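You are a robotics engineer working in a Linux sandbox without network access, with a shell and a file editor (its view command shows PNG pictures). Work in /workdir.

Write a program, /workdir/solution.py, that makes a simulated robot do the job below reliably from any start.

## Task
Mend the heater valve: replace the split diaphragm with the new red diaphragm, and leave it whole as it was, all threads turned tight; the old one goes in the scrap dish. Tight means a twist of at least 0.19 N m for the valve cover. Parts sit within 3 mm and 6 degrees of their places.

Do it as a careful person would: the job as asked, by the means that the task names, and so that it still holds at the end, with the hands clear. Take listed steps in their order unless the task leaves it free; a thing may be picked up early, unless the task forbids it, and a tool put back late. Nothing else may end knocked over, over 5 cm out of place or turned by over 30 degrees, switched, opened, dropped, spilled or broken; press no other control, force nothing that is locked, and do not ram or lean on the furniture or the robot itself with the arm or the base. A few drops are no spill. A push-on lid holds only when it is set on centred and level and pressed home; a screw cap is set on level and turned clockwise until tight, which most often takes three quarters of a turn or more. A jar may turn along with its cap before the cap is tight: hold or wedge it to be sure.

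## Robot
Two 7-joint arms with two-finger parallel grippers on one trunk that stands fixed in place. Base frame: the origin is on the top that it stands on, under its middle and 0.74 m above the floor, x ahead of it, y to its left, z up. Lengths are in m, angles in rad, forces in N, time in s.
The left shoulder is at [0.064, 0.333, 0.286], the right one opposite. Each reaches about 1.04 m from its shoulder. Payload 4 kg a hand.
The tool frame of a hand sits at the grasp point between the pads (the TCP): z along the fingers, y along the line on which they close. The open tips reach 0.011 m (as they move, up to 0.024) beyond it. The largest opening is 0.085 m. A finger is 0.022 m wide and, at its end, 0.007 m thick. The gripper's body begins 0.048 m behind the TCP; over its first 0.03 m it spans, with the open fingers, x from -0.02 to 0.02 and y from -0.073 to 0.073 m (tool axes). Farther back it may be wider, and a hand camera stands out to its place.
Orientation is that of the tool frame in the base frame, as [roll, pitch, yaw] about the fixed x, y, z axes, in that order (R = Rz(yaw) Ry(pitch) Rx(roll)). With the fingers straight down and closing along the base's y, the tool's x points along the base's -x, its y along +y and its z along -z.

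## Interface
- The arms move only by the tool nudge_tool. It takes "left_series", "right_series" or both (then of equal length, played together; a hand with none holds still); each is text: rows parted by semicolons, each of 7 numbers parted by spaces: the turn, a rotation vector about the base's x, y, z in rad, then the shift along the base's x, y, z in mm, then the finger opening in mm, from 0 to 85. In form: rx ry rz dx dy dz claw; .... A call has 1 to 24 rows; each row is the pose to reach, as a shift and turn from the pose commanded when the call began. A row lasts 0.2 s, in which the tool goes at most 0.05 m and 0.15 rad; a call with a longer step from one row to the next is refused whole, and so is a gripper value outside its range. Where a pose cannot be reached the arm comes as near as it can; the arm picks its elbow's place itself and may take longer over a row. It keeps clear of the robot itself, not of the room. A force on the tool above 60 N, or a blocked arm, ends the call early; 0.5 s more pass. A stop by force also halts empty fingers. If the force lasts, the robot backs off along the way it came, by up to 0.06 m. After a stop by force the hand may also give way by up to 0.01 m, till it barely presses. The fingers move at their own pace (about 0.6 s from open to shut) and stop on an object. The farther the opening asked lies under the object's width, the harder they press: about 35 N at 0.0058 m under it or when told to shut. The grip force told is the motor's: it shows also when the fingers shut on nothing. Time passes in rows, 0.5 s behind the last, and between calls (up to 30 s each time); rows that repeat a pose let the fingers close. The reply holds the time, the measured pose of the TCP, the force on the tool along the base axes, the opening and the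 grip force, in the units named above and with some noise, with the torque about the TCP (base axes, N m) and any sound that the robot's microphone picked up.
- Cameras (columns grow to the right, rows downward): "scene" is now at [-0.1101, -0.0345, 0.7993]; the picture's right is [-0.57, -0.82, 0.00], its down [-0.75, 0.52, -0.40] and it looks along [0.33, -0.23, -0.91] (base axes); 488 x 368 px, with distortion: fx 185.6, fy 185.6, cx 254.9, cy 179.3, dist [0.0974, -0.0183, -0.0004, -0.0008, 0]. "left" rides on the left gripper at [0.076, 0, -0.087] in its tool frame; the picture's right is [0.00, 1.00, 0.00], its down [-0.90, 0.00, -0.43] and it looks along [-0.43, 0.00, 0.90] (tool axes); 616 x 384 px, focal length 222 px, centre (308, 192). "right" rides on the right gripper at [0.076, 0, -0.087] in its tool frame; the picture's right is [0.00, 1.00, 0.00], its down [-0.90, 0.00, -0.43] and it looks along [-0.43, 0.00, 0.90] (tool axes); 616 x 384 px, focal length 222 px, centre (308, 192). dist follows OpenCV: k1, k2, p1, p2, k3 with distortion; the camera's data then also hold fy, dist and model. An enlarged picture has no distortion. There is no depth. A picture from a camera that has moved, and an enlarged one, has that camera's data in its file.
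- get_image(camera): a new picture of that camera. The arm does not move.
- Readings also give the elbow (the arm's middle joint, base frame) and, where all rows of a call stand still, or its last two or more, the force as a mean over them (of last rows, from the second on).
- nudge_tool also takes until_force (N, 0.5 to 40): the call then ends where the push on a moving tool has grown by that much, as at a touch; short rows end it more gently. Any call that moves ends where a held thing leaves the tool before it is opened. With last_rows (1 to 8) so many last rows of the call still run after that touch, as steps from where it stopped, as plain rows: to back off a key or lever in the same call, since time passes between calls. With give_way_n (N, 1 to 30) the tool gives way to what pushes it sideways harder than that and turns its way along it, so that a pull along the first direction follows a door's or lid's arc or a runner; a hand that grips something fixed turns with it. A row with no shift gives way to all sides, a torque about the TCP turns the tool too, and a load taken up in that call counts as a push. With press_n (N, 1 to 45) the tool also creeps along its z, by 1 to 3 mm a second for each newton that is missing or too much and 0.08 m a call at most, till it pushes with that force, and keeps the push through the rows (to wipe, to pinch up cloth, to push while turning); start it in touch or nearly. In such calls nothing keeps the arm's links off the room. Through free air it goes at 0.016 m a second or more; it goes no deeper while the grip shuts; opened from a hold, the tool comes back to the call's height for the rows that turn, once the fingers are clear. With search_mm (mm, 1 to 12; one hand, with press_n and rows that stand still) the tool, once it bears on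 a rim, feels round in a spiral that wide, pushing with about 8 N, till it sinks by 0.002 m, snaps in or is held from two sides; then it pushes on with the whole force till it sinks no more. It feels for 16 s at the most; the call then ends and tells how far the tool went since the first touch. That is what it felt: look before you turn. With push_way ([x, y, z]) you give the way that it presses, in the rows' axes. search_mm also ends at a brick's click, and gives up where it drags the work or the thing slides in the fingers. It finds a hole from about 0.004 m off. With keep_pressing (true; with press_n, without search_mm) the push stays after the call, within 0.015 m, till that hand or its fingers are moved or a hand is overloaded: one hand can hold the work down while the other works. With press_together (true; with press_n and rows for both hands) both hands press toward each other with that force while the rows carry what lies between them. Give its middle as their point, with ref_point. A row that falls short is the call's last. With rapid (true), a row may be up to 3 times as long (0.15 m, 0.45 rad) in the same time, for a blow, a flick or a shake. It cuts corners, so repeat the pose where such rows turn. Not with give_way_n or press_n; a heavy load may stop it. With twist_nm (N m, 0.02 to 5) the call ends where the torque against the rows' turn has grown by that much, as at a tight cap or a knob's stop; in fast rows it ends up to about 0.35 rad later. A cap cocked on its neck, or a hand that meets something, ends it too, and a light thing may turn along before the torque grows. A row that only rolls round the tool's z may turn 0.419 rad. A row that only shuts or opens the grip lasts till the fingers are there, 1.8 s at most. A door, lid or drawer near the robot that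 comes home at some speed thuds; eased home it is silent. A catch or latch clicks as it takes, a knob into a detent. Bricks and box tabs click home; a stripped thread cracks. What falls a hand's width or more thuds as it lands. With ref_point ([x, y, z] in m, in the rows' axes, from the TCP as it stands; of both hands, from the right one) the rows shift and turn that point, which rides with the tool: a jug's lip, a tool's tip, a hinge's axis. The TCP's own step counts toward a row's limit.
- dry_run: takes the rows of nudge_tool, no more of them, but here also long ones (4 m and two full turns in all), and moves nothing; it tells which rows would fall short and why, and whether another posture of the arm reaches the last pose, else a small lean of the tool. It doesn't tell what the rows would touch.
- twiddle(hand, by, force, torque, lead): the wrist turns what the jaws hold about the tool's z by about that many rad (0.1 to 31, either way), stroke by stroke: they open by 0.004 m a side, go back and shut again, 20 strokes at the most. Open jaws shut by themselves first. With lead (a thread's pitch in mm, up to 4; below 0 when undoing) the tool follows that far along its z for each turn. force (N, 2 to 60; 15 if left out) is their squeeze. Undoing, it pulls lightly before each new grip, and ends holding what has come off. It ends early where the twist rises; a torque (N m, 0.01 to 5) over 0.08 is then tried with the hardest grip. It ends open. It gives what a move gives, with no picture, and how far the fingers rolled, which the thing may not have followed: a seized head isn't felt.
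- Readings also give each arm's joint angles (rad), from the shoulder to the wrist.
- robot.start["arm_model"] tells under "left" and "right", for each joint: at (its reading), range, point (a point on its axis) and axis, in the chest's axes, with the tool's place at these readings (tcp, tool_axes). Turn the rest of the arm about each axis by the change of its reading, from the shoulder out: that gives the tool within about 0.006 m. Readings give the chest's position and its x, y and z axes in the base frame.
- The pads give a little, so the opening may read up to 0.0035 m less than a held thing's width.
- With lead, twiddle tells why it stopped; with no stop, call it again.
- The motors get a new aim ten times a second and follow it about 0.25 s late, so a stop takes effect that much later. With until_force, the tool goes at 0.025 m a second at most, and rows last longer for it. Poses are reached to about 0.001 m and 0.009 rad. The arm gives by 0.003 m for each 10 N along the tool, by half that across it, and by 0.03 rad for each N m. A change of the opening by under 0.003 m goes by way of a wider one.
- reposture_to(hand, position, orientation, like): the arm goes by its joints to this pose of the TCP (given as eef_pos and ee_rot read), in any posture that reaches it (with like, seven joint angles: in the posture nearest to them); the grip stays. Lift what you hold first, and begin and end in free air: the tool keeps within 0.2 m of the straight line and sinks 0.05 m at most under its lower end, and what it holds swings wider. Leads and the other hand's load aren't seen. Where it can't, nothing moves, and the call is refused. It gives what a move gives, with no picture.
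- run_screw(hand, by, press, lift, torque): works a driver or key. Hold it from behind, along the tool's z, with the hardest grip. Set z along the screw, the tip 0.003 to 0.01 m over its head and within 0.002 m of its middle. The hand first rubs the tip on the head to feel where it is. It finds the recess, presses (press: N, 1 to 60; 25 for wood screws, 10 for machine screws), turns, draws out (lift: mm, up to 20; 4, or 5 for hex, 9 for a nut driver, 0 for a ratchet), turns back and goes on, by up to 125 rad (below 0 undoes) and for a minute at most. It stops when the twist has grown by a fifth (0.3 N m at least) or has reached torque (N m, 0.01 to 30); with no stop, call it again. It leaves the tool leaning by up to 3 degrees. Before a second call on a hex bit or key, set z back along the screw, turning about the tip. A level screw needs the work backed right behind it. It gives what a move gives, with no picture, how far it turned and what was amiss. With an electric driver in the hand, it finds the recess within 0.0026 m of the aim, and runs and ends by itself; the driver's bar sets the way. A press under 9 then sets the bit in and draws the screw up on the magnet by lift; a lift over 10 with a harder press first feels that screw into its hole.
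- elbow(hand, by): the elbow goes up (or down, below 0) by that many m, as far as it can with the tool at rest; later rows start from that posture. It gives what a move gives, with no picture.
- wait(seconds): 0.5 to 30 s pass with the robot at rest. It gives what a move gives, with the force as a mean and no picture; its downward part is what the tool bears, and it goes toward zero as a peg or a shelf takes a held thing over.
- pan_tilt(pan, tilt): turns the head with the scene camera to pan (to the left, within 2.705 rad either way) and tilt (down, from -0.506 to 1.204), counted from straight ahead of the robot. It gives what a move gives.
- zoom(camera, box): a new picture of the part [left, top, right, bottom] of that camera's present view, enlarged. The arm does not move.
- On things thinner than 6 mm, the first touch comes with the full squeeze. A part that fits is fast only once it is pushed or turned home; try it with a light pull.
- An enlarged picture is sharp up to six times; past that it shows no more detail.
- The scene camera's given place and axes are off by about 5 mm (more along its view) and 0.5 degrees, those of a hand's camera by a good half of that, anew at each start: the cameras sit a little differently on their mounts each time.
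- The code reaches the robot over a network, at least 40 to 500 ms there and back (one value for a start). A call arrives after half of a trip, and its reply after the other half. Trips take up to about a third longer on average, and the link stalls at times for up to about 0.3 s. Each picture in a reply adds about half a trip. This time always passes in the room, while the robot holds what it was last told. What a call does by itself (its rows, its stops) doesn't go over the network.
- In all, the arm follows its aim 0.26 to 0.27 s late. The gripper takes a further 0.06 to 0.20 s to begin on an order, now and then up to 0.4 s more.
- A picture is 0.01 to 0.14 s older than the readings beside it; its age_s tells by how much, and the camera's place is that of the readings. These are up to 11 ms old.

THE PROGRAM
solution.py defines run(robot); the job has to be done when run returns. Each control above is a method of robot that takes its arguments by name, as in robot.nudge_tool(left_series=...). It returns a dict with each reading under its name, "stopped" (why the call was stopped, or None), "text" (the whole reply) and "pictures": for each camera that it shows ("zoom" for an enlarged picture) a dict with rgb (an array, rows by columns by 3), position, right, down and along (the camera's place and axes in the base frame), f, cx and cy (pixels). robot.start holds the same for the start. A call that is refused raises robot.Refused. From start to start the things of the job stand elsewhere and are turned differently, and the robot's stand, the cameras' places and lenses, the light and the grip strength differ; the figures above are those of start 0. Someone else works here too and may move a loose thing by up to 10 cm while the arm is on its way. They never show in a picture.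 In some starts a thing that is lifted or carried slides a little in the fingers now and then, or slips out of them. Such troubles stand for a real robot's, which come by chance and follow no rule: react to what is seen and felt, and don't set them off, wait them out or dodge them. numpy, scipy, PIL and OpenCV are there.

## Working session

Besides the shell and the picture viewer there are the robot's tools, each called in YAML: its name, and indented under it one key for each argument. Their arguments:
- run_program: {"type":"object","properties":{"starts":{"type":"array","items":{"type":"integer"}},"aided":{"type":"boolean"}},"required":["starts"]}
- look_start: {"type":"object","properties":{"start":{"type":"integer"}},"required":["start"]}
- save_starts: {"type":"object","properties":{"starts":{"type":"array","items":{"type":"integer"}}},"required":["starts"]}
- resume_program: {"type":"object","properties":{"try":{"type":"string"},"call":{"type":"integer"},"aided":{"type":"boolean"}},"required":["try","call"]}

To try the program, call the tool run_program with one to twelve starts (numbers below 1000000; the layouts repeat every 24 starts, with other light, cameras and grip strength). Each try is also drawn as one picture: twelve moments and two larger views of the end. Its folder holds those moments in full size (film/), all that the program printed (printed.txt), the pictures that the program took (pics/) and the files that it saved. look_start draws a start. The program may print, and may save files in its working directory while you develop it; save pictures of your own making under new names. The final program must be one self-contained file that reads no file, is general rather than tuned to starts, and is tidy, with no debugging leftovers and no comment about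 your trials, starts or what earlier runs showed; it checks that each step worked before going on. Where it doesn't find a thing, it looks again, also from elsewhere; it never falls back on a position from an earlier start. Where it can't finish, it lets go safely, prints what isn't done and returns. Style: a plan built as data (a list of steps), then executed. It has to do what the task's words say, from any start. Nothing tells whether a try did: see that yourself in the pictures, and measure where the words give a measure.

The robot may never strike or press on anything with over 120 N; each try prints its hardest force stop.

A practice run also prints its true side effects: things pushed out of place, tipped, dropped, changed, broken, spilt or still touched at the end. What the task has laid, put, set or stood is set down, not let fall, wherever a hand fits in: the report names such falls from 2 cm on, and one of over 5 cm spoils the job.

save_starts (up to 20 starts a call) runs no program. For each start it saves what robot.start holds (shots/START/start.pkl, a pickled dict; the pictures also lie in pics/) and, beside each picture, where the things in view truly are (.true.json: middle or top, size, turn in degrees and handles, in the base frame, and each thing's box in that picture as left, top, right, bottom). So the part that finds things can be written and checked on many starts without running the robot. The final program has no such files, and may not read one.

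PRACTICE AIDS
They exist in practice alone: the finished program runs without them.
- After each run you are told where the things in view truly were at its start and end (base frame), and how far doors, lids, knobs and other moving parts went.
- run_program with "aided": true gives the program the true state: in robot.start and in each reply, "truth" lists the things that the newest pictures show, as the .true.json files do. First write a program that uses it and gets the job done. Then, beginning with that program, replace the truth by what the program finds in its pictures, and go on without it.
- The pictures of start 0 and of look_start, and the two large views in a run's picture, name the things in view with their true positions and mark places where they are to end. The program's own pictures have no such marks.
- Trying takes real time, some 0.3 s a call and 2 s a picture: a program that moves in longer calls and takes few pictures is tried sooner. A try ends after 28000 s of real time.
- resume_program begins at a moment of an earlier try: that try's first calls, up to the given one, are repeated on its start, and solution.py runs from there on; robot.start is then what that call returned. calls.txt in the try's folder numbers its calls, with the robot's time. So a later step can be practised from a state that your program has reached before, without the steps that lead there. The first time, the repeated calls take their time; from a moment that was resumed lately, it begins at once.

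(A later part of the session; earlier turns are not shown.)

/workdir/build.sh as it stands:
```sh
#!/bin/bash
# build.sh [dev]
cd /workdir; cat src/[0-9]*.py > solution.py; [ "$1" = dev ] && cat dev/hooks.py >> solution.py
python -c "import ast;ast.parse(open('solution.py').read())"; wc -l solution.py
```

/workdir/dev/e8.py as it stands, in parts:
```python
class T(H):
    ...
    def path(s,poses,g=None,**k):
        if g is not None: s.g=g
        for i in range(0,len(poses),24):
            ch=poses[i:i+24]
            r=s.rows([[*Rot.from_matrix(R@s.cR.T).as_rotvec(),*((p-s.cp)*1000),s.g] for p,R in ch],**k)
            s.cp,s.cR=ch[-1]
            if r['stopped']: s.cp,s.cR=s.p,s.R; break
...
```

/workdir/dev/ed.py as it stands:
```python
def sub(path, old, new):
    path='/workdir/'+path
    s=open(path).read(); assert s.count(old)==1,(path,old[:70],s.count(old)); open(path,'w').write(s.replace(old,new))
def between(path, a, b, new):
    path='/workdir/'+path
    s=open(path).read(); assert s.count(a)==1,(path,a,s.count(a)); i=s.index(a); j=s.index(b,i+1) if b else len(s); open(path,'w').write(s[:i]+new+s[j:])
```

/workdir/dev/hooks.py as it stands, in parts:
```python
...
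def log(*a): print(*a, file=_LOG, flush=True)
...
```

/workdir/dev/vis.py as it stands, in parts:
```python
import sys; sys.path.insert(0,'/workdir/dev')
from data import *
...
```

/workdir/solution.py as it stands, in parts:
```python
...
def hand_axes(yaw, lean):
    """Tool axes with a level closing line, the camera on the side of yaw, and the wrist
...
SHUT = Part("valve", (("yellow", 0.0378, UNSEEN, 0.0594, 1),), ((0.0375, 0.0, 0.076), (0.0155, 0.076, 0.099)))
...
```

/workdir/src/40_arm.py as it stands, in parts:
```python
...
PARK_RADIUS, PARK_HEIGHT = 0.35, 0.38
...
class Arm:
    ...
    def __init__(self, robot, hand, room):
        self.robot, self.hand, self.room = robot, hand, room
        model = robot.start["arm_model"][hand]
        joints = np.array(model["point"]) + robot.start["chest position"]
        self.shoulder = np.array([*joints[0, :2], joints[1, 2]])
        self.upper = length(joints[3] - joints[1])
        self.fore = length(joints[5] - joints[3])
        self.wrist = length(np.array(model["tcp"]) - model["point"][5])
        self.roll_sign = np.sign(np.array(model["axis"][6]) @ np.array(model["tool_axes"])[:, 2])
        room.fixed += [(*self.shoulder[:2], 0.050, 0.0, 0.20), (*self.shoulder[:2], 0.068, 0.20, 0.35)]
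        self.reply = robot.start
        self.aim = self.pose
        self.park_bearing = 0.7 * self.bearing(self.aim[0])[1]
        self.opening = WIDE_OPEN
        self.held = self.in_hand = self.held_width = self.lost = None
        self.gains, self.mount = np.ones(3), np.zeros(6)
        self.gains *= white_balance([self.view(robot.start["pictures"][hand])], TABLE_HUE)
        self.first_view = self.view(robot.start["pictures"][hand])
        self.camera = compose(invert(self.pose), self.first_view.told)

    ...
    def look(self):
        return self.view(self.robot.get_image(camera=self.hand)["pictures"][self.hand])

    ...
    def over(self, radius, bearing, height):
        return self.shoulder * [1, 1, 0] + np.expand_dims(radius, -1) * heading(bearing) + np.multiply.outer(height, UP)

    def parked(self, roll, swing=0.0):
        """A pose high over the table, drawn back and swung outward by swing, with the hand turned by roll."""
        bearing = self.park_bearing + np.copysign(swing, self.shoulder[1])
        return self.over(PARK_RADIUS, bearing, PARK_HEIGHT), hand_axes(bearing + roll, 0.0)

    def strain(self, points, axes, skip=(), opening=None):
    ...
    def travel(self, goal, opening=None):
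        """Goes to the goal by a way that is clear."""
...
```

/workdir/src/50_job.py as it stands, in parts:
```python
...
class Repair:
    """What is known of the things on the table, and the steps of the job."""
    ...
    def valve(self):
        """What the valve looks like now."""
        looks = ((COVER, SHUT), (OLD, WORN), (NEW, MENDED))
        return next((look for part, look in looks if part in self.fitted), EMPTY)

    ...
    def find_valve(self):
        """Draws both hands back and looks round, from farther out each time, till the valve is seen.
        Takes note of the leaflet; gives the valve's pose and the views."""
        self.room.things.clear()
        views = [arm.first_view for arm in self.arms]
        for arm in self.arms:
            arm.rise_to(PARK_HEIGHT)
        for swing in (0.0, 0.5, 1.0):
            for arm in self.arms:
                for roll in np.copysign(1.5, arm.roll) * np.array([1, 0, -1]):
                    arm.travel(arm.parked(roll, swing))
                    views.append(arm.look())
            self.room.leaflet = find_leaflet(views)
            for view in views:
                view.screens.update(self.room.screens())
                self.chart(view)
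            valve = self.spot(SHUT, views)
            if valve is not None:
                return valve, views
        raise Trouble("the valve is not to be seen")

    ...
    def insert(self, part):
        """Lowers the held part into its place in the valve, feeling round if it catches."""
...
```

```bash
cd /workdir && for s in 0 2 9 18; do echo "--- $s"; awk '/== check the hand/{exit} 1' runs/036_start$s/log.txt | grep -E -B3 -A2 '!!' | cut -c1-260; done; ls runs/036_start0/film
```

```text
--- 0
  25 nudge r x13  t53.5 p[317.5, -566.3, 381.0] y-129 l-0.1 F[0.3, 0.0, -0.3] M[0.01, 0.0, 0.02]  w0.0852 g0.0 q[0.1, 0.1, 0.9, 1.6, -0.1, 1.5, -1.4] 
  26 get_image right
  27 nudge l x7  t74.7 p[397.3, 416.9, 375.8] y-71 l-0.2 F[0.0, 0.9, 0.4] M[-0.01, -0.04, -0.03]  w0.0852 g0.0 q[0.4, 0.1, 0.7, 1.6, -0.1, 1.5, 1.6] STOP stopped in row 7 (left hand): the arm was blocked (forearm on something outside); the commanded pose is no
!! Trouble('the arm did not get there (stopped in row 7 (left hand): the arm was blocked (forearm on something outside); the commanded pose is now the measured one)') ['look_over_table', 'find_valve', 'travel']
== look over the table
  28 nudge l x1  t75.7 p[396.5, 415.5, 377.1] y-72 l-0.1 F[0.1, -0.3, -0.1] M[0.0, -0.02, -0.02]  w0.0852 g0.1 q[0.4, 0.1, 0.7, 1.6, -0.1, 1.5, 1.6] 
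--- 2
  28 nudge r x13  t59.2 p[289.8, -594.9, 380.2] y-135 l-0.0 F[0.4, 0.1, -1.4] M[0.02, 0.03, 0.01]  w0.0854 g0.0 q[-0.3, 0.1, 0.6, 1.6, -0.0, 1.5, -1.4] 
  29 get_image right
  30 nudge l x7  t82.6 p[408.0, 371.3, 380.3] y-79 l-0.6 F[-0.8, 0.9, -1.4] M[-0.06, -0.01, -0.01]  w0.0852 g0.0 q[0.1, 0.1, 0.2, 1.5, -0.0, 1.5, 1.5] STOP stopped in row 4 (left hand): the arm was blocked (forearm on something outside); the commanded pose is 
!! Trouble('the arm did not get there (stopped in row 4 (left hand): the arm was blocked (forearm on something outside); the commanded pose is now the measured one)') ['look_over_table', 'find_valve', 'travel']
== look over the table
  31 nudge l x1  t83.7 p[407.3, 371.2, 380.5] y-79 l-0.6 F[-0.5, -0.4, 0.2] M[-0.02, 0.0, -0.03]  w0.0852 g0.1 q[0.1, 0.1, 0.2, 1.5, -0.0, 1.5, 1.5] 
--- 9
  19 get_image right
  20 nudge l x7  t37.6 p[408.7, 315.8, 375.0] y85 l-4.0 F[-8.9, -30.6, -6.2] M[2.78, -0.87, 0.21]  w0.0851 g0.0 q[0.6, 0.1, 0.5, 1.6, 0.0, 1.5, -1.5] 
  21 nudge l x1  t38.5 p[410.7, 306.4, 384.6] y86 l1.5 F[-15.7, -42.7, -3.7] M[4.08, -1.47, 0.86]  w0.0851 g0.0 q[0.6, 0.1, 0.6, 1.6, -0.1, 1.5, -1.5] 
!! Trouble('the arm did not get there (None)') ['look_over_table', 'find_valve', 'travel']
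== look over the table
  22 nudge l x1  t39.4 p[410.7, 306.5, 384.5] y85 l1.4 F[-16.5, -43.4, -3.6] M[4.02, -1.43, 0.79]  w0.0851 g0.1 q[0.6, 0.1, 0.6, 1.6, -0.1, 1.5, -1.5] 
--
  40 get_image left
  41 nudge l x13  t74.9 p[411.2, 321.3, 379.8] y-2 l-0.6 F[-5.1, -14.7, -2.5] M[2.44, -0.77, -1.15]  w0.0851 g0.0 q[0.5, 0.1, 0.5, 1.6, 0.0, 1.5, 0.0] 
  42 nudge l x1  t75.8 p[411.7, 321.7, 379.3] y-2 l-1.4 F[-7.7, -29.4, -3.7] M[4.49, -1.11, -1.66]  w0.0851 g0.0 q[0.5, 0.1, 0.5, 1.6, 0.0, 1.5, 0.0] 
!! Trouble('the arm did not get there (None)') ['look_over_table', 'find_valve', 'travel']
== look over the table
  43 nudge l x1  t76.7 p[411.1, 322.1, 379.7] y-2 l-1.2 F[-8.4, -28.0, -4.6] M[4.29, -0.99, -1.67]  w0.0851 g0.0 q[0.5, 0.1, 0.5, 1.6, 0.0, 1.5, 0.0] 
--- 18
  32 get_image left
  33 nudge r x7  t88.1 p[389.4, -450.2, 377.5] y65 l2.7 F[11.1, 28.2, -4.0] M[-2.04, 0.9, 0.42]  w0.0852 g0.0 q[0.1, 0.1, 0.5, 1.6, 0.0, 1.5, 1.5] 
  34 nudge r x1  t89.0 p[391.6, -446.7, 380.0] y64 l-0.1 F[13.2, 38.8, -5.2] M[-3.46, 1.09, 0.3]  w0.0852 g0.1 q[0.1, 0.1, 0.5, 1.5, -0.0, 1.5, 1.5] 
!! Trouble('the arm did not get there (None)') ['look_over_table', 'find_valve', 'travel']
== look over the table
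  35 nudge l x1  t89.9 p[156.7, 666.5, 379.4] y-12 l0.1 F[0.1, -0.4, -0.5] M[0.01, -0.03, 0.01]  w0.0853 g0.0 q[-0.7, 0.1, 0.7, 1.6, -0.0, 1.5, 1.6] 
00_0s.png
01_35s.png
02_75s.png
03_115s.png
04_149s.png
05_199s.png
06_238s.png
07_298s.png
08_374s.png
09_466s.png
10_547s.png
11_675s.png
```

View /workdir/runs/036_start0/film.png

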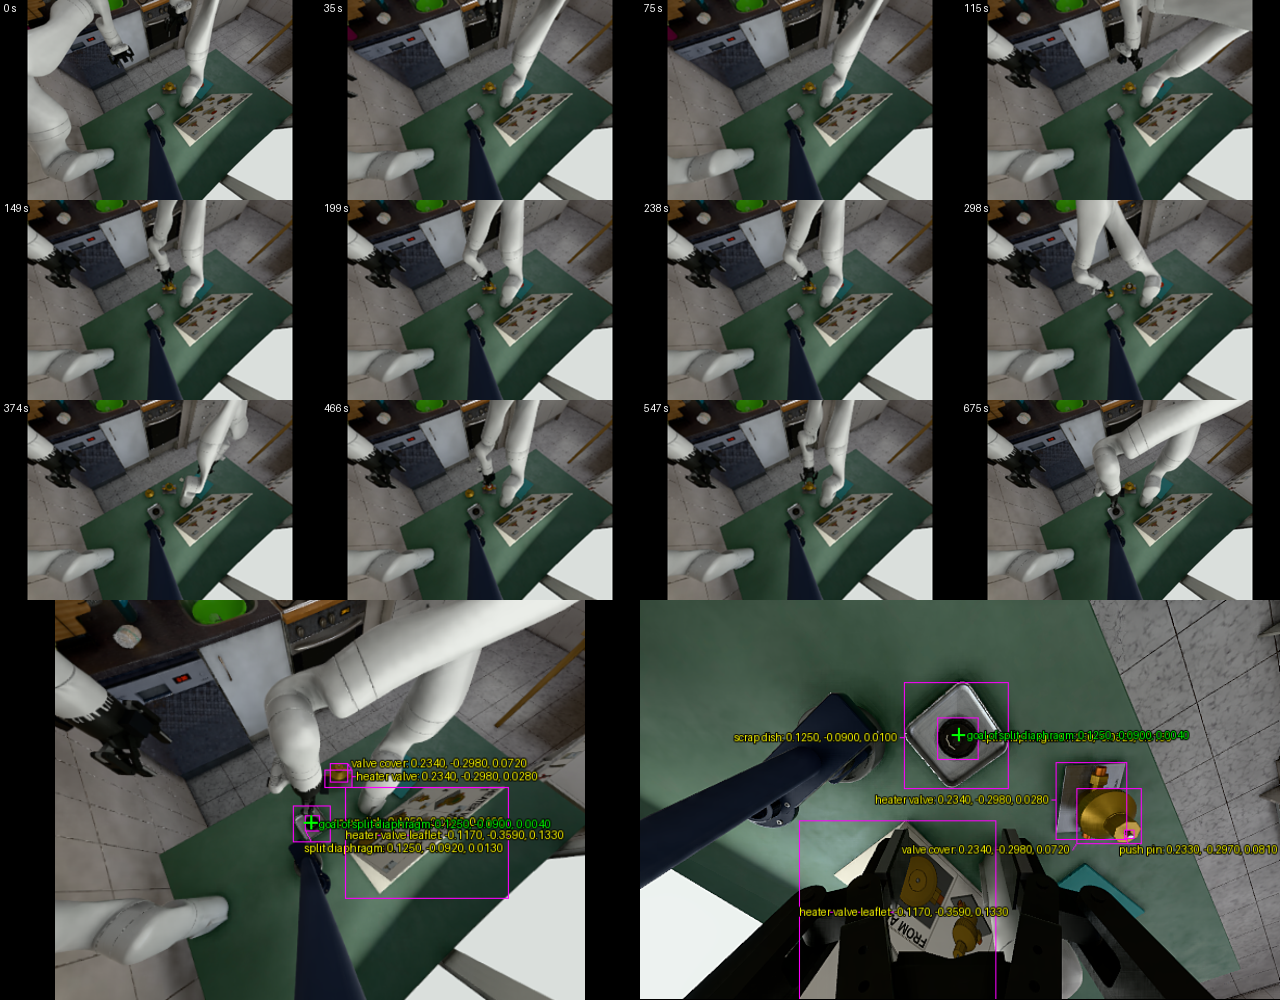

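```bash
cd /workdir && python - <<'E'
from PIL import Image
import glob,numpy as np
fs=[glob.glob(f'runs/036_start{s}/film/{k:02d}_*')[0] for s in (0,2,9,18) for k in (1,2,3)]
ims=[np.array(Image.open(f).convert('RGB').resize((488,368))) for f in fs]
Image.fromarray(np.vstack([np.hstack(ims[k:k+3]) for k in range(0,12,3)])).save('/tmp/m.png'); print(fs)
E
grep -l "blocked" runs/*/log.txt runs/*/printed.txt 2>/dev/null | head -20
```

```text
['runs/036_start0/film/01_35s.png', 'runs/036_start0/film/02_75s.png', 'runs/036_start0/film/03_115s.png', 'runs/036_start2/film/01_27s.png', 'runs/036_start2/film/02_59s.png', 'runs/036_start2/film/03_97s.png', 'runs/036_start9/film/01_27s.png', 'runs/036_start9/film/02_60s.png', 'runs/036_start9/film/03_90s.png', 'runs/036_start18/film/01_35s.png', 'runs/036_start18/film/02_78s.png', 'runs/036_start18/film/03_106s.png']
runs/036_start0/log.txt
runs/036_start2/log.txt
runs/013_start26/printed.txt
runs/013_start29/printed.txt
runs/013_start34/printed.txt
runs/036_start0/printed.txt
runs/036_start2/printed.txt
```

View /tmp/m.png

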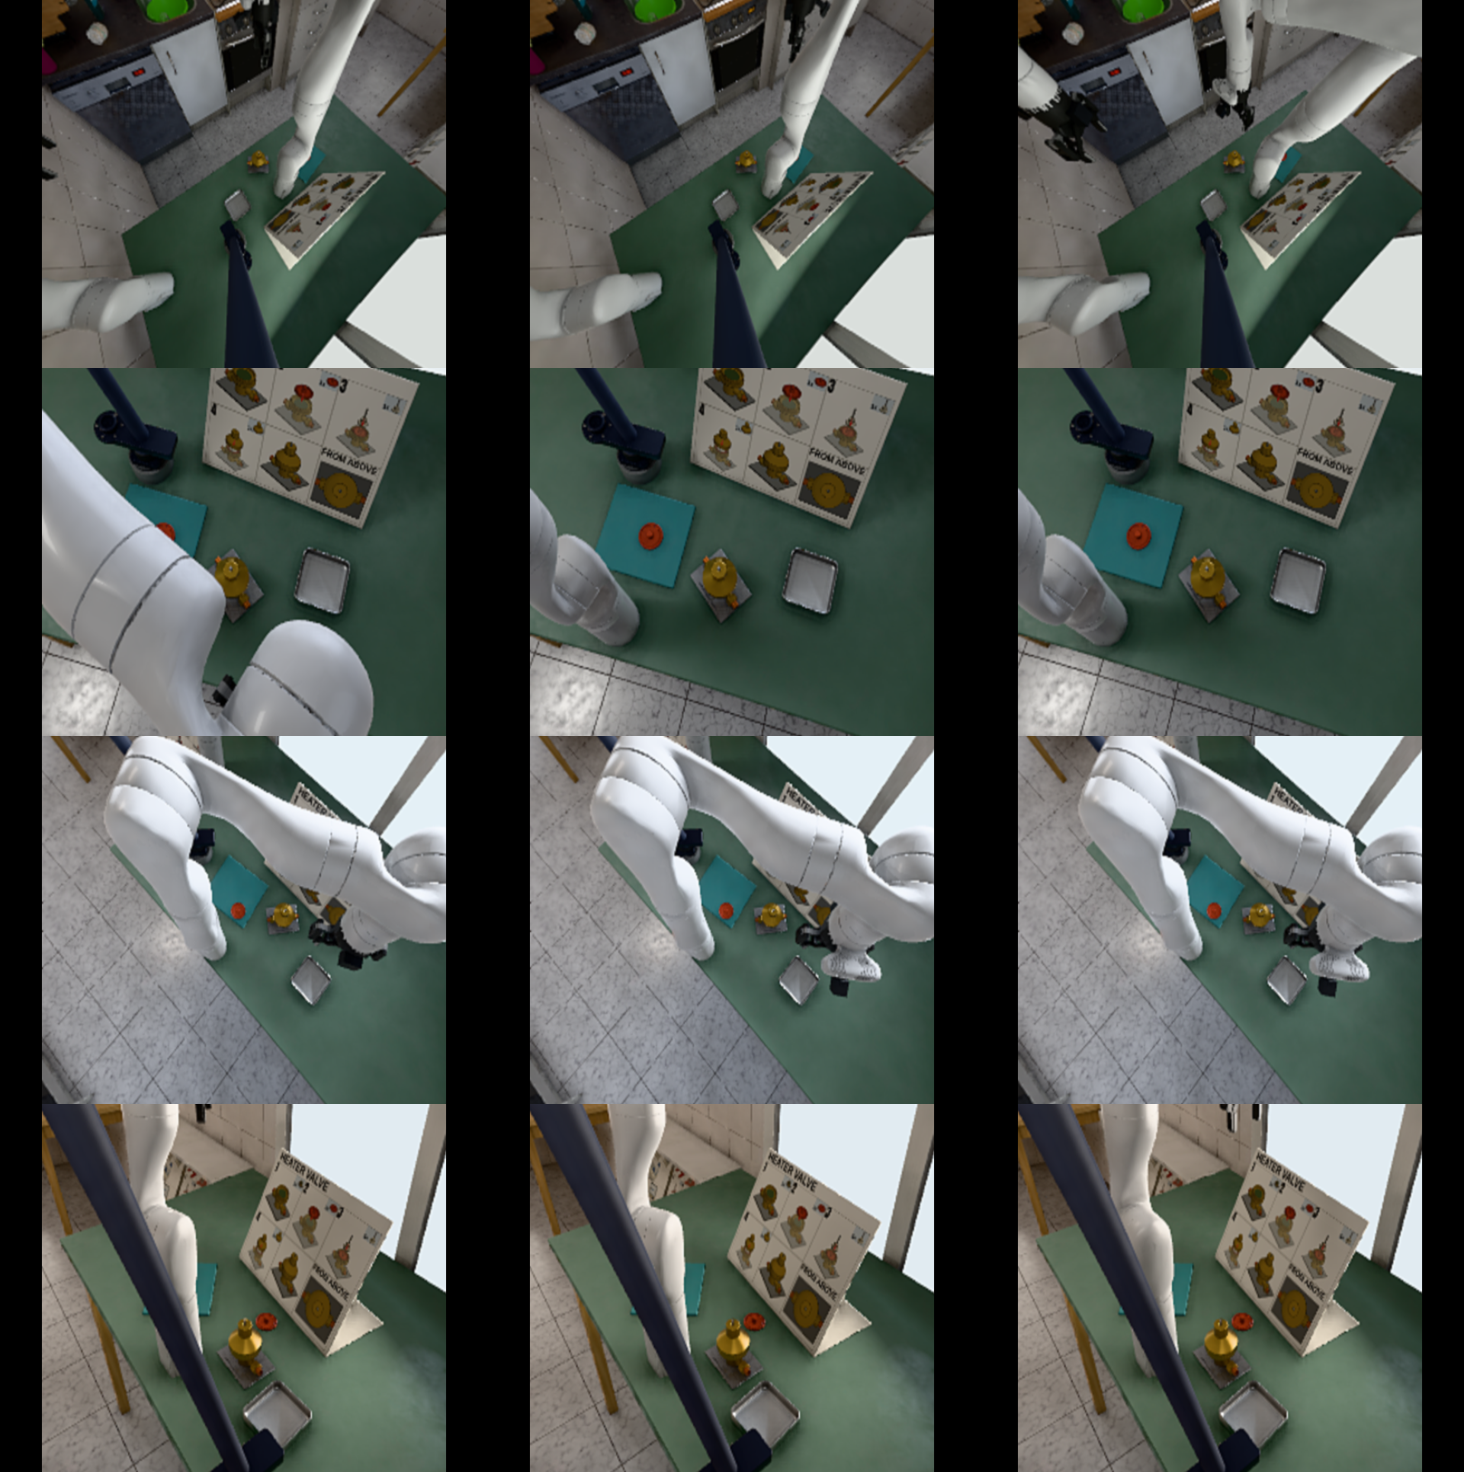

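```bash
cd /workdir && cat > /tmp/g.py <<'E'
import re,glob,numpy as np,pickle
for d in sorted(glob.glob('runs/03[23]_*')):
    last={}; look={}; Fm=0
    for l in open(d+'/log.txt'):
        if l.startswith('== check'): break
        m=re.match(r'\s+\d+ nudge (\w) .* p(\[.*?\]).* F(\[.*?\])',l)
        if m: last[m[1]]=np.array(eval(m[2])); Fm=max(Fm,np.linalg.norm(eval(m[3])))
        m=re.match(r'\s+\d+ get_image (\w)',l)
        if m: look.setdefault(m[1],last[m[1]])
    b=lambda h,p: np.arctan2(p[1]-(333 if h=='l' else -333),p[0]-64)
    print(d[5:],int(d[14:])%24,' '.join(f'{h}: park {b(h,look[h]):5.2f} end {b(h,last[h]):5.2f}' for h in 'lr'),'Fmax %.1f'%Fm)
E
python /tmp/g.py; grep -h blocked runs/013_start*/printed.txt | cut -c1-200 | head; for s in 26 29 34; do grep -m2 -B1 "the arm was blocked\|STOP" runs/013_start$s/printed.txt | cut -c1-220; done
```

```text
032_start72 0 l: park -0.51 end -0.51 r: park -0.35 end -0.35 Fmax 0.9
032_start73 1 l: park -0.52 end -0.52 r: park -0.35 end -0.35 Fmax 0.8
032_start74 2 l: park -0.57 end -0.57 r: park -0.25 end -0.25 Fmax 1.4
032_start75 3 l: park -0.32 end  0.18 r: park  0.21 end  0.21 Fmax 1.8
032_start76 4 l: park  0.46 end  0.46 r: park  0.59 end  0.59 Fmax 1.2
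032_start77 5 l: park  0.30 end  0.30 r: park  0.63 end  0.63 Fmax 1.6
032_start78 6 l: park  0.41 end  0.41 r: park  0.58 end  0.58 Fmax 1.6
032_start79 7 l: park -0.50 end -0.50 r: park -0.42 end -0.42 Fmax 1.3
032_start80 8 l: park  0.38 end  0.38 r: park  0.65 end  0.65 Fmax 1.4
032_start81 9 l: park -0.56 end -0.56 r: park -0.44 end -0.45 Fmax 1.2
032_start82 10 l: park  0.27 end  0.27 r: park  0.60 end  0.60 Fmax 1.2
032_start83 11 l: park  0.50 end  0.50 r: park  0.59 end  0.59 Fmax 1.4
033_start84 12 l: park  0.29 end  0.29 r: park  0.61 end  0.61 Fmax 1.7
033_start85 13 l: park  0.25 end  0.25 r: park  0.60 end  0.60 Fmax 1.3
033_start86 14 l: park -0.52 end -0.52 r: park -0.26 end -0.26 Fmax 1.9
033_start87 15 l: park -0.50 end -0.49 r: park -0.31 end -0.30 Fmax 1.3
033_start88 16 l: park -0.44 end -0.45 r: park -0.21 end -0.22 Fmax 1.5
033_start89 17 l: park  0.19 end  0.19 r: park  0.63 end  0.64 Fmax 1.2
033_start90 18 l: park  0.44 end  0.44 r: park  0.58 end  0.58 Fmax 1.2
033_start91 19 l: park -0.47 end -0.47 r: park -0.44 end -0.44 Fmax 1.3
033_start92 20 l: park  0.41 end  0.41 r: park  0.60 end  0.61 Fmax 1.1
033_start93 21 l: park -0.55 end -0.55 r: park -0.28 end -0.27 Fmax 1.3
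033_start94 22 l: park  0.34 end  0.34 r: park  0.62 end  0.62 Fmax 1.7
033_start95 23 l: park  0.40 end  0.40 r: park  0.59 end  0.59 Fmax 1.3
<run_path>.Trouble: the arm did not get there (stopped in row 4 (left hand): the arm was blocked (upper arm on something outside); the commanded pose is now the measured one)
<run_path>.Trouble: the arm did not get there (stopped in row 23 (right hand): the arm was blocked (upper arm on something outside); the commanded pose is now the measured one)
<run_path>.Trouble: the arm did not get there (stopped in row 23 (right hand): the arm was blocked (upper arm on something outside); the commanded pose is now the measured one)
    raise Trouble(f"the arm did not get there ({stopped})")
<run_path>.Trouble: the arm did not get there (stopped in row 4 (left hand): the arm was blocked (upper arm on something outside); the commanded pose is now the measured one)
    raise Trouble(f"the arm did not get there ({stopped})")
<run_path>.Trouble: the arm did not get there (stopped in row 23 (right hand): the arm was blocked (upper arm on something outside); the commanded pose is now the measured one)
    raise Trouble(f"the arm did not get there ({stopped})")
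<run_path>.Trouble: the arm did not get there (stopped in row 23 (right hand): the arm was blocked (upper arm on something outside); the commanded pose is now the measured one)
```

```bash
cd /workdir && cat > /tmp/e.py <<'E'
import sys; sys.path.insert(0,'/workdir/dev')
from ed import *
sub('src/40_arm.py','''    def parked(self, roll, swing=0.0):
        """A pose high over the table, drawn back and swung outward by swing, with the hand turned by roll."""
        bearing = self.park_bearing + np.copysign(swing, self.shoulder[1])
        return self.over(PARK_RADIUS, bearing, PARK_HEIGHT), hand_axes(bearing + roll, 0.0)
''','''    def parked(self, roll, forward=0.0):
        """A pose high over the table, with the hand turned by roll.  It is drawn back, or lies forward of
        that by a share of the way to where the hand first stood; to the sides there may be walls."""
        park = np.array([PARK_RADIUS, self.park_bearing])
        radius, bearing = park + forward * (self.first_place - park)
        return self.over(radius, bearing, PARK_HEIGHT), hand_axes(bearing + roll, 0.0)
''')
sub('src/40_arm.py','''        self.park_bearing = 0.7 * self.bearing(self.aim[0])[1]
''','''        self.first_place = np.array(self.bearing(self.aim[0]))
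        self.park_bearing = 0.7 * self.first_place[1]
''')
sub('src/50_job.py','''looks round, from farther out each time, till the valve is seen.''','''looks round, and if need be again from farther forward, for the valve.''')
sub('src/50_job.py','''        for swing in (0.0, 0.5, 1.0):
            for arm in self.arms:
                for roll in np.copysign(1.5, arm.roll) * np.array([1, 0, -1]):
                    arm.travel(arm.parked(roll, swing))
                    views.append(arm.look())
''','''        for forward in (0.0, 0.8):
            for arm in self.arms:
                for roll in np.copysign(1.5, arm.roll) * np.array([1, 0, -1]):
                    arm.travel(arm.parked(roll, forward))
                    views.append(arm.look())
                if forward:
                    arm.travel(arm.parked(roll))
''')
E
python /tmp/e.py && ./build.sh dev && cat >> solution.py <<'E'
_sp = Repair.spot; _C = [0]
def _s(self, thing, views):
    if thing is SHUT and len(views) > 1 and _C[0] < 1:
        _C[0] += 1; return None
    return _sp(self, thing, views)
Repair.spot = _s
PLAN = PLAN[:2]
E
```

```text
1761 solution.py
```

run_program:
  starts: [0,2,3,4,5,8,9,11,14,17,18,19]
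  aided: true

```text
start 0: the program ran to its end; ended at 106 s after 38 calls; force stops 0; side effects: none; picture: runs/037_start0/film.png
truly, at the start (base frame, m): heater valve middle [0.231, -0.298, 0.028], turned 57.0 degrees; red diaphragm middle [0.108, -0.552, 0.017], turned 81.0 degrees; valve cover middle [0.231, -0.298, 0.072], turned 57.0 degrees; scrap top [0.125, -0.09, 0.004], turned 90.0 degrees; scrap dish middle [0.125, -0.09, 0.01], turned 90.0 degrees
truly, at the end (base frame, m): heater valve middle [0.231, -0.298, 0.028], turned 57.0 degrees; red diaphragm middle [0.108, -0.552, 0.017], turned 81.0 degrees; push pin middle [0.231, -0.298, 0.081], turned 57.0 degrees; valve cover middle [0.231, -0.298, 0.072], turned 57.0 degrees; scrap top [0.125, -0.09, 0.004], turned 90.0 degrees; scrap dish middle [0.125, -0.09, 0.01], turned 90.0 degrees; repair mat middle [0.11, -0.534, 0.004], turned 103.0 degrees; heater valve leaflet middle [-0.117, -0.359, 0.133], turned 91.0 degrees
The valve is mended.

start 2: the program ran to its end; ended at 111 s after 40 calls; force stops 0; side effects: none; picture: runs/037_start2/film.png
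truly, at the start (base frame, m): heater valve middle [0.263, -0.206, 0.028], turned -38.0 degrees; red diaphragm middle [0.077, -0.153, 0.017], turned -125.0 degrees; push pin middle [0.263, -0.206, 0.081], turned -38.0 degrees; valve cover middle [0.263, -0.206, 0.072], turned -38.0 degrees; scrap top [0.462, -0.15, 0.004], turned -3.0 degrees; heater valve leaflet middle [0.338, 0.103, 0.133], turned -7.0 degrees; scrap dish middle [0.462, -0.15, 0.01], turned -3.0 degrees
truly, at the end (base frame, m): heater valve middle [0.263, -0.206, 0.028], turned -38.0 degrees; red diaphragm middle [0.077, -0.153, 0.017], turned -125.0 degrees; push pin middle [0.263, -0.206, 0.081], turned -38.0 degrees; valve cover middle [0.263, -0.206, 0.072], turned -38.0 degrees; scrap top [0.462, -0.15, 0.004], turned -3.0 degrees; heater valve leaflet middle [0.338, 0.103, 0.133], turned -7.0 degrees; scrap dish middle [0.462, -0.15, 0.01], turned -3.0 degrees; repair mat middle [0.06, -0.15, 0.004], turned -1.0 degrees
The valve is mended.

start 3: the program ran to its end; ended at 101 s after 44 calls; force stops 0; side effects: none; picture: runs/037_start3/film.png
truly, at the start (base frame, m): heater valve middle [0.459, -0.014, 0.028], turned 96.0 degrees; red diaphragm middle [0.45, -0.198, 0.017], turned -121.0 degrees; push pin middle [0.459, -0.014, 0.081], turned 96.0 degrees; valve cover middle [0.459, -0.014, 0.072], turned 96.0 degrees; scrap top [0.438, 0.169, 0.004], turned 85.0 degrees; repair mat middle [0.405, -0.237, 0.004], turned 87.0 degrees; scrap dish middle [0.438, 0.169, 0.01], turned 85.0 degrees; heater valve leaflet middle [0.179, -0.01, 0.133], turned 92.0 degrees
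truly, at the end (base frame, m): heater valve middle [0.459, -0.014, 0.028], turned 96.0 degrees; red diaphragm middle [0.45, -0.198, 0.017], turned -121.0 degrees; push pin middle [0.459, -0.014, 0.081], turned 96.0 degrees; valve cover middle [0.459, -0.014, 0.072], turned 96.0 degrees; scrap top [0.438, 0.169, 0.004], turned 85.0 degrees; scrap dish middle [0.438, 0.169, 0.01], turned 85.0 degrees; heater valve leaflet middle [0.179, -0.01, 0.133], turned 92.0 degrees; repair mat middle [0.405, -0.237, 0.004], turned 87.0 degrees
The valve is mended.

start 4: the program ran to its end; ended at 108 s after 39 calls; force stops 0; side effects: none; picture: runs/037_start4/film.png
truly, at the start (base frame, m): heater valve middle [0.183, 0.26, 0.028], turned -172.0 degrees; red diaphragm middle [0.277, 0.514, 0.017], turned -70.0 degrees; valve cover middle [0.183, 0.26, 0.072], turned -172.0 degrees; scrap top [0.066, 0.116, 0.004], turned -135.0 degrees; heater valve leaflet middle [0.323, 0.081, 0.133], turned -133.0 degrees; repair mat middle [0.3, 0.501, 0.004], turned -104.0 degrees
truly, at the end (base frame, m): heater valve middle [0.183, 0.26, 0.028], turned -172.0 degrees; red diaphragm middle [0.277, 0.514, 0.017], turned -70.0 degrees; push pin middle [0.183, 0.26, 0.081], turned -172.0 degrees; valve cover middle [0.183, 0.26, 0.072], turned -172.0 degrees; scrap top [0.066, 0.116, 0.004], turned -135.0 degrees; heater valve leaflet middle [0.323, 0.081, 0.133], turned -133.0 degrees; scrap dish middle [0.066, 0.116, 0.01], turned -135.0 degrees; repair mat middle [0.3, 0.501, 0.004], turned -104.0 degrees
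The valve is mended.

start 5: the program ran to its end; ended at 108 s after 38 calls; force stops 0; side effects: none; picture: runs/037_start5/film.png
truly, at the start (base frame, m): heater valve middle [0.298, 0.168, 0.028], turned 154.0 degrees; red diaphragm middle [0.467, 0.214, 0.017], turned -131.0 degrees; push pin middle [0.298, 0.168, 0.081], turned 154.0 degrees; valve cover middle [0.298, 0.168, 0.072], turned 154.0 degrees; scrap top [0.13, 0.159, 0.004], turned 170.0 degrees; heater valve leaflet middle [0.364, -0.104, 0.133], turned 161.0 degrees; repair mat middle [0.548, 0.234, 0.004], turned 177.0 degrees; scrap dish middle [0.13, 0.159, 0.01], turned 170.0 degrees
truly, at the end (base frame, m): heater valve middle [0.298, 0.168, 0.028], turned 154.0 degrees; red diaphragm middle [0.467, 0.214, 0.017], turned -131.0 degrees; push pin middle [0.298, 0.168, 0.081], turned 154.0 degrees; valve cover middle [0.298, 0.168, 0.072], turned 154.0 degrees; scrap top [0.13, 0.159, 0.004], turned 170.0 degrees; heater valve leaflet middle [0.364, -0.104, 0.133], turned 161.0 degrees; scrap dish middle [0.13, 0.159, 0.01], turned 170.0 degrees; repair mat middle [0.548, 0.234, 0.004], turned 177.0 degrees
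The valve is mended.

start 8: the program ran to its end; ended at 102 s after 42 calls; force stops 0; side effects: none; picture: runs/037_start8/film.png
truly, at the start (base frame, m): heater valve middle [0.279, 0.282, 0.028], turned -90.0 degrees; red diaphragm middle [0.165, 0.333, 0.009], turned 32.0 degrees; push pin middle [0.279, 0.282, 0.081], turned -90.0 degrees; valve cover middle [0.279, 0.282, 0.072], turned -90.0 degrees; scrap top [0.125, 0.087, 0.004], turned -87.0 degrees; heater valve leaflet middle [0.446, 0.206, 0.133], turned -91.0 degrees; scrap dish middle [0.125, 0.087, 0.01], turned -87.0 degrees; repair mat middle [0.188, 0.507, 0.004], turned -99.0 degrees
truly, at the end (base frame, m): heater valve middle [0.279, 0.282, 0.028], turned -90.0 degrees; red diaphragm middle [0.165, 0.333, 0.009], turned 32.0 degrees; push pin middle [0.279, 0.282, 0.081], turned -90.0 degrees; valve cover middle [0.279, 0.282, 0.072], turned -90.0 degrees; scrap top [0.125, 0.087, 0.004], turned -87.0 degrees; heater valve leaflet middle [0.446, 0.206, 0.133], turned -91.0 degrees; repair mat middle [0.188, 0.507, 0.004], turned -99.0 degrees; scrap dish middle [0.125, 0.087, 0.01], turned -87.0 degrees
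The valve is mended.

start 9: the program ran to its end; ended at 106 s after 46 calls; force stops 0; side effects: none; picture: runs/037_start9/film.png
truly, at the start (base frame, m): heater valve middle [0.326, -0.252, 0.028], turned 5.0 degrees; red diaphragm middle [0.153, -0.219, 0.017], turned -8.0 degrees; push pin middle [0.326, -0.252, 0.081], turned 5.0 degrees; valve cover middle [0.326, -0.252, 0.072], turned 5.0 degrees; scrap top [0.414, -0.449, 0.004], turned -45.0 degrees; heater valve leaflet middle [0.479, -0.132, 0.133], turned -46.0 degrees; scrap dish middle [0.414, -0.449, 0.01], turned -45.0 degrees
truly, at the end (base frame, m): heater valve middle [0.326, -0.252, 0.028], turned 5.0 degrees; red diaphragm middle [0.153, -0.219, 0.017], turned -8.0 degrees; push pin middle [0.326, -0.252, 0.081], turned 5.0 degrees; valve cover middle [0.326, -0.252, 0.072], turned 5.0 degrees; scrap top [0.414, -0.449, 0.004], turned -45.0 degrees; heater valve leaflet middle [0.479, -0.132, 0.133], turned -46.0 degrees; repair mat middle [0.144, -0.146, 0.004], turned -37.0 degrees; scrap dish middle [0.414, -0.449, 0.01], turned -45.0 degrees
The valve is mended.

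start 11: the program ran to its end; ended at 107 s after 43 calls; force stops 0; side effects: none; picture: runs/037_start11/film.png
truly, at the start (base frame, m): heater valve middle [0.229, 0.304, 0.028], turned -88.0 degrees; red diaphragm middle [0.235, 0.481, 0.017], turned 39.0 degrees; push pin middle [0.229, 0.304, 0.081], turned -88.0 degrees; valve cover middle [0.229, 0.304, 0.072], turned -88.0 degrees; scrap top [0.13, 0.079, 0.004], turned -96.0 degrees; heater valve leaflet middle [0.431, 0.277, 0.133], turned -84.0 degrees; scrap dish middle [0.13, 0.079, 0.01], turned -96.0 degrees; repair mat middle [0.175, 0.49, 0.004], turned -90.0 degrees
truly, at the end (base frame, m): heater valve middle [0.229, 0.304, 0.028], turned -88.0 degrees; red diaphragm middle [0.235, 0.481, 0.017], turned 39.0 degrees; push pin middle [0.229, 0.304, 0.081], turned -88.0 degrees; valve cover middle [0.229, 0.304, 0.072], turned -88.0 degrees; scrap top [0.13, 0.079, 0.004], turned -96.0 degrees; heater valve leaflet middle [0.431, 0.277, 0.133], turned -84.0 degrees; repair mat middle [0.175, 0.49, 0.004], turned -90.0 degrees; scrap dish middle [0.13, 0.079, 0.01], turned -96.0 degrees
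The valve is mended.

start 14: the program ran to its end; ended at 97 s after 38 calls; force stops 0; side effects: none; picture: runs/037_start14/film.png
truly, at the start (base frame, m): heater valve middle [0.346, -0.283, 0.028], turned -53.0 degrees; red diaphragm middle [0.252, -0.151, 0.015], turned -122.0 degrees; push pin middle [0.346, -0.283, 0.081], turned -53.0 degrees; valve cover middle [0.346, -0.283, 0.072], turned -53.0 degrees; scrap top [0.398, -0.475, 0.004], turned -71.0 degrees; heater valve leaflet middle [0.435, -0.095, 0.133], turned -45.0 degrees; scrap dish middle [0.398, -0.475, 0.01], turned -71.0 degrees
truly, at the end (base frame, m): heater valve middle [0.346, -0.283, 0.028], turned -53.0 degrees; red diaphragm middle [0.252, -0.151, 0.015], turned -122.0 degrees; push pin middle [0.346, -0.283, 0.081], turned -53.0 degrees; valve cover middle [0.346, -0.283, 0.072], turned -53.0 degrees; scrap top [0.398, -0.475, 0.004], turned -71.0 degrees; heater valve leaflet middle [0.435, -0.095, 0.133], turned -45.0 degrees; scrap dish middle [0.398, -0.475, 0.01], turned -71.0 degrees; repair mat middle [0.131, -0.166, 0.004], turned -45.0 degrees
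The valve is mended.

start 17: the program ran to its end; ended at 107 s after 41 calls; force stops 0; side effects: none; picture: runs/037_start17/film.png
truly, at the start (base frame, m): heater valve middle [0.314, 0.179, 0.028], turned 156.0 degrees; red diaphragm middle [0.491, 0.057, 0.014], turned -39.0 degrees; push pin middle [0.314, 0.179, 0.081], turned 156.0 degrees; valve cover middle [0.314, 0.179, 0.072], turned 156.0 degrees; scrap top [0.128, 0.139, 0.004], turned 157.0 degrees; heater valve leaflet middle [0.334, -0.104, 0.133], turned 177.0 degrees; repair mat middle [0.58, 0.139, 0.004], turned 160.0 degrees; scrap dish middle [0.128, 0.139, 0.01], turned 157.0 degrees
truly, at the end (base frame, m): heater valve middle [0.314, 0.179, 0.028], turned 156.0 degrees; red diaphragm middle [0.491, 0.057, 0.014], turned -39.0 degrees; push pin middle [0.314, 0.179, 0.081], turned 156.0 degrees; valve cover middle [0.314, 0.179, 0.072], turned 156.0 degrees; scrap top [0.128, 0.139, 0.004], turned 157.0 degrees; heater valve leaflet middle [0.334, -0.104, 0.133], turned 177.0 degrees; scrap dish middle [0.128, 0.139, 0.01], turned 157.0 degrees; repair mat middle [0.58, 0.139, 0.004], turned 160.0 degrees
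The valve is mended.

start 18: the program ran to its end; ended at 102 s after 38 calls; force stops 0; side effects: none; picture: runs/037_start18/film.png
truly, at the start (base frame, m): heater valve middle [0.176, 0.233, 0.028], turned -91.0 degrees; red diaphragm middle [0.286, 0.293, 0.009], turned -8.0 degrees; valve cover middle [0.176, 0.233, 0.072], turned -91.0 degrees; scrap top [0.149, 0.082, 0.004], turned -85.0 degrees; heater valve leaflet middle [0.449, 0.325, 0.133], turned -95.0 degrees; scrap dish middle [0.149, 0.082, 0.01], turned -85.0 degrees; repair mat middle [0.169, 0.535, 0.004], turned -129.0 degrees
truly, at the end (base frame, m): heater valve middle [0.176, 0.233, 0.028], turned -91.0 degrees; red diaphragm middle [0.286, 0.293, 0.009], turned -8.0 degrees; push pin middle [0.176, 0.233, 0.081], turned -91.0 degrees; valve cover middle [0.176, 0.233, 0.072], turned -91.0 degrees; scrap top [0.149, 0.082, 0.004], turned -85.0 degrees; scrap dish middle [0.149, 0.082, 0.01], turned -85.0 degrees; heater valve leaflet middle [0.449, 0.325, 0.133], turned -95.0 degrees; repair mat middle [0.169, 0.535, 0.004], turned -129.0 degrees
The valve is mended.

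start 19: the program ran to its end; ended at 106 s after 43 calls; force stops 0; side effects: none; picture: runs/037_start19/film.png
truly, at the start (base frame, m): heater valve middle [0.247, -0.363, 0.028], turned -105.0 degrees; red diaphragm middle [0.401, -0.276, 0.009], turned 150.0 degrees; push pin middle [0.247, -0.363, 0.081], turned -105.0 degrees; valve cover middle [0.247, -0.363, 0.072], turned -105.0 degrees; scrap top [0.384, -0.491, 0.004], turned -68.0 degrees; heater valve leaflet middle [0.452, -0.087, 0.133], turned -47.0 degrees; scrap dish middle [0.384, -0.491, 0.01], turned -68.0 degrees
truly, at the end (base frame, m): heater valve middle [0.247, -0.363, 0.028], turned -105.0 degrees; red diaphragm middle [0.401, -0.276, 0.009], turned 150.0 degrees; push pin middle [0.247, -0.363, 0.081], turned -105.0 degrees; valve cover middle [0.247, -0.363, 0.072], turned -105.0 degrees; scrap top [0.384, -0.491, 0.004], turned -68.0 degrees; scrap dish middle [0.384, -0.491, 0.01], turned -68.0 degrees; repair mat middle [0.132, -0.138, 0.004], turned -25.0 degrees; heater valve leaflet middle [0.452, -0.087, 0.133], turned -47.0 degrees
The valve is mended.
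```

```bash
cd /workdir && sed -i "s#runs/03\[23\]_\*#runs/037_*#" /tmp/g.py && python /tmp/g.py; for d in runs/037_*; do echo $d $(grep -E "spot (scrap|red)" $d/log.txt | sed 's/ *spot //; s/ [0-9.]*s$//'); done; ./build.sh; awk 'length>120' solution.py; python -m pyflakes solution.py 2>&1 | head; grep -niE "truth|debug|start [0-9]|trial|open\(|import os|pickle" solution.py; cp solution.py dev/solution_v38.py
```

```text
037_start0 0 l: park -0.58 end -0.58 r: park -0.24 end -0.24 Fmax 1.7
037_start11 11 l: park  0.33 end  0.33 r: park  0.60 end  0.60 Fmax 1.8
037_start14 14 l: park -0.56 end -0.56 r: park -0.47 end -0.47 Fmax 1.6
037_start17 17 l: park  0.24 end  0.25 r: park  0.60 end  0.60 Fmax 1.3
037_start18 18 l: park  0.29 end  0.29 r: park  0.62 end  0.62 Fmax 1.6
037_start19 19 l: park -0.50 end -0.50 r: park -0.89 end -0.89 Fmax 1.3
037_start2 2 l: park -0.52 end -0.52 r: park -0.35 end -0.35 Fmax 1.3
037_start3 3 l: park -0.28 end  0.12 r: park  0.18 end  0.18 Fmax 1.2
037_start4 4 l: park  0.26 end  0.26 r: park  0.64 end  0.64 Fmax 1.6
037_start5 5 l: park  0.32 end  0.32 r: park  0.61 end  0.61 Fmax 1.8
037_start8 8 l: park  0.45 end  0.45 r: park  0.61 end  0.61 Fmax 1.1
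037_start9 9 l: park -0.51 end -0.51 r: park -0.24 end -0.24 Fmax 2.1
runs/037_start0 red diaphragm -> [102.0, -562.0, 4.0] scrap dish -> [126.0, -90.0, 0.0]
runs/037_start11 red diaphragm -> [234.0, 482.0, 4.0] scrap dish -> [130.0, 78.0, 0.0]
runs/037_start14 red diaphragm -> [246.0, -150.0, 4.0] scrap dish -> [398.0, -478.0, 0.0]
runs/037_start17 red diaphragm -> [490.0, 58.0, 4.0] scrap dish -> [130.0, 142.0, 0.0]
runs/037_start18 red diaphragm -> [286.0, 294.0, 4.0] scrap dish -> [146.0, 82.0, 0.0]
runs/037_start19 red diaphragm -> [402.0, -278.0, 4.0] scrap dish -> [382.0, -494.0, 0.0]
runs/037_start2 red diaphragm -> [74.0, -150.0, 4.0] scrap dish -> [462.0, -146.0, 0.0]
runs/037_start3 red diaphragm -> [450.0, -198.0, 4.0] scrap dish -> [438.0, 166.0, 0.0]
runs/037_start4 red diaphragm -> [274.0, 518.0, 4.0] scrap dish -> [62.0, 114.0, 0.0]
runs/037_start5 red diaphragm -> [466.0, 214.0, 4.0] scrap dish -> [130.0, 162.0, 0.0]
runs/037_start8 red diaphragm -> [162.0, 338.0, 4.0] scrap dish -> [122.0, 90.0, 0.0]
runs/037_start9 red diaphragm -> [150.0, -218.0, 4.0] scrap dish -> [414.0, -450.0, 0.0]
1692 solution.py
python3.13: No module named pyflakes
```

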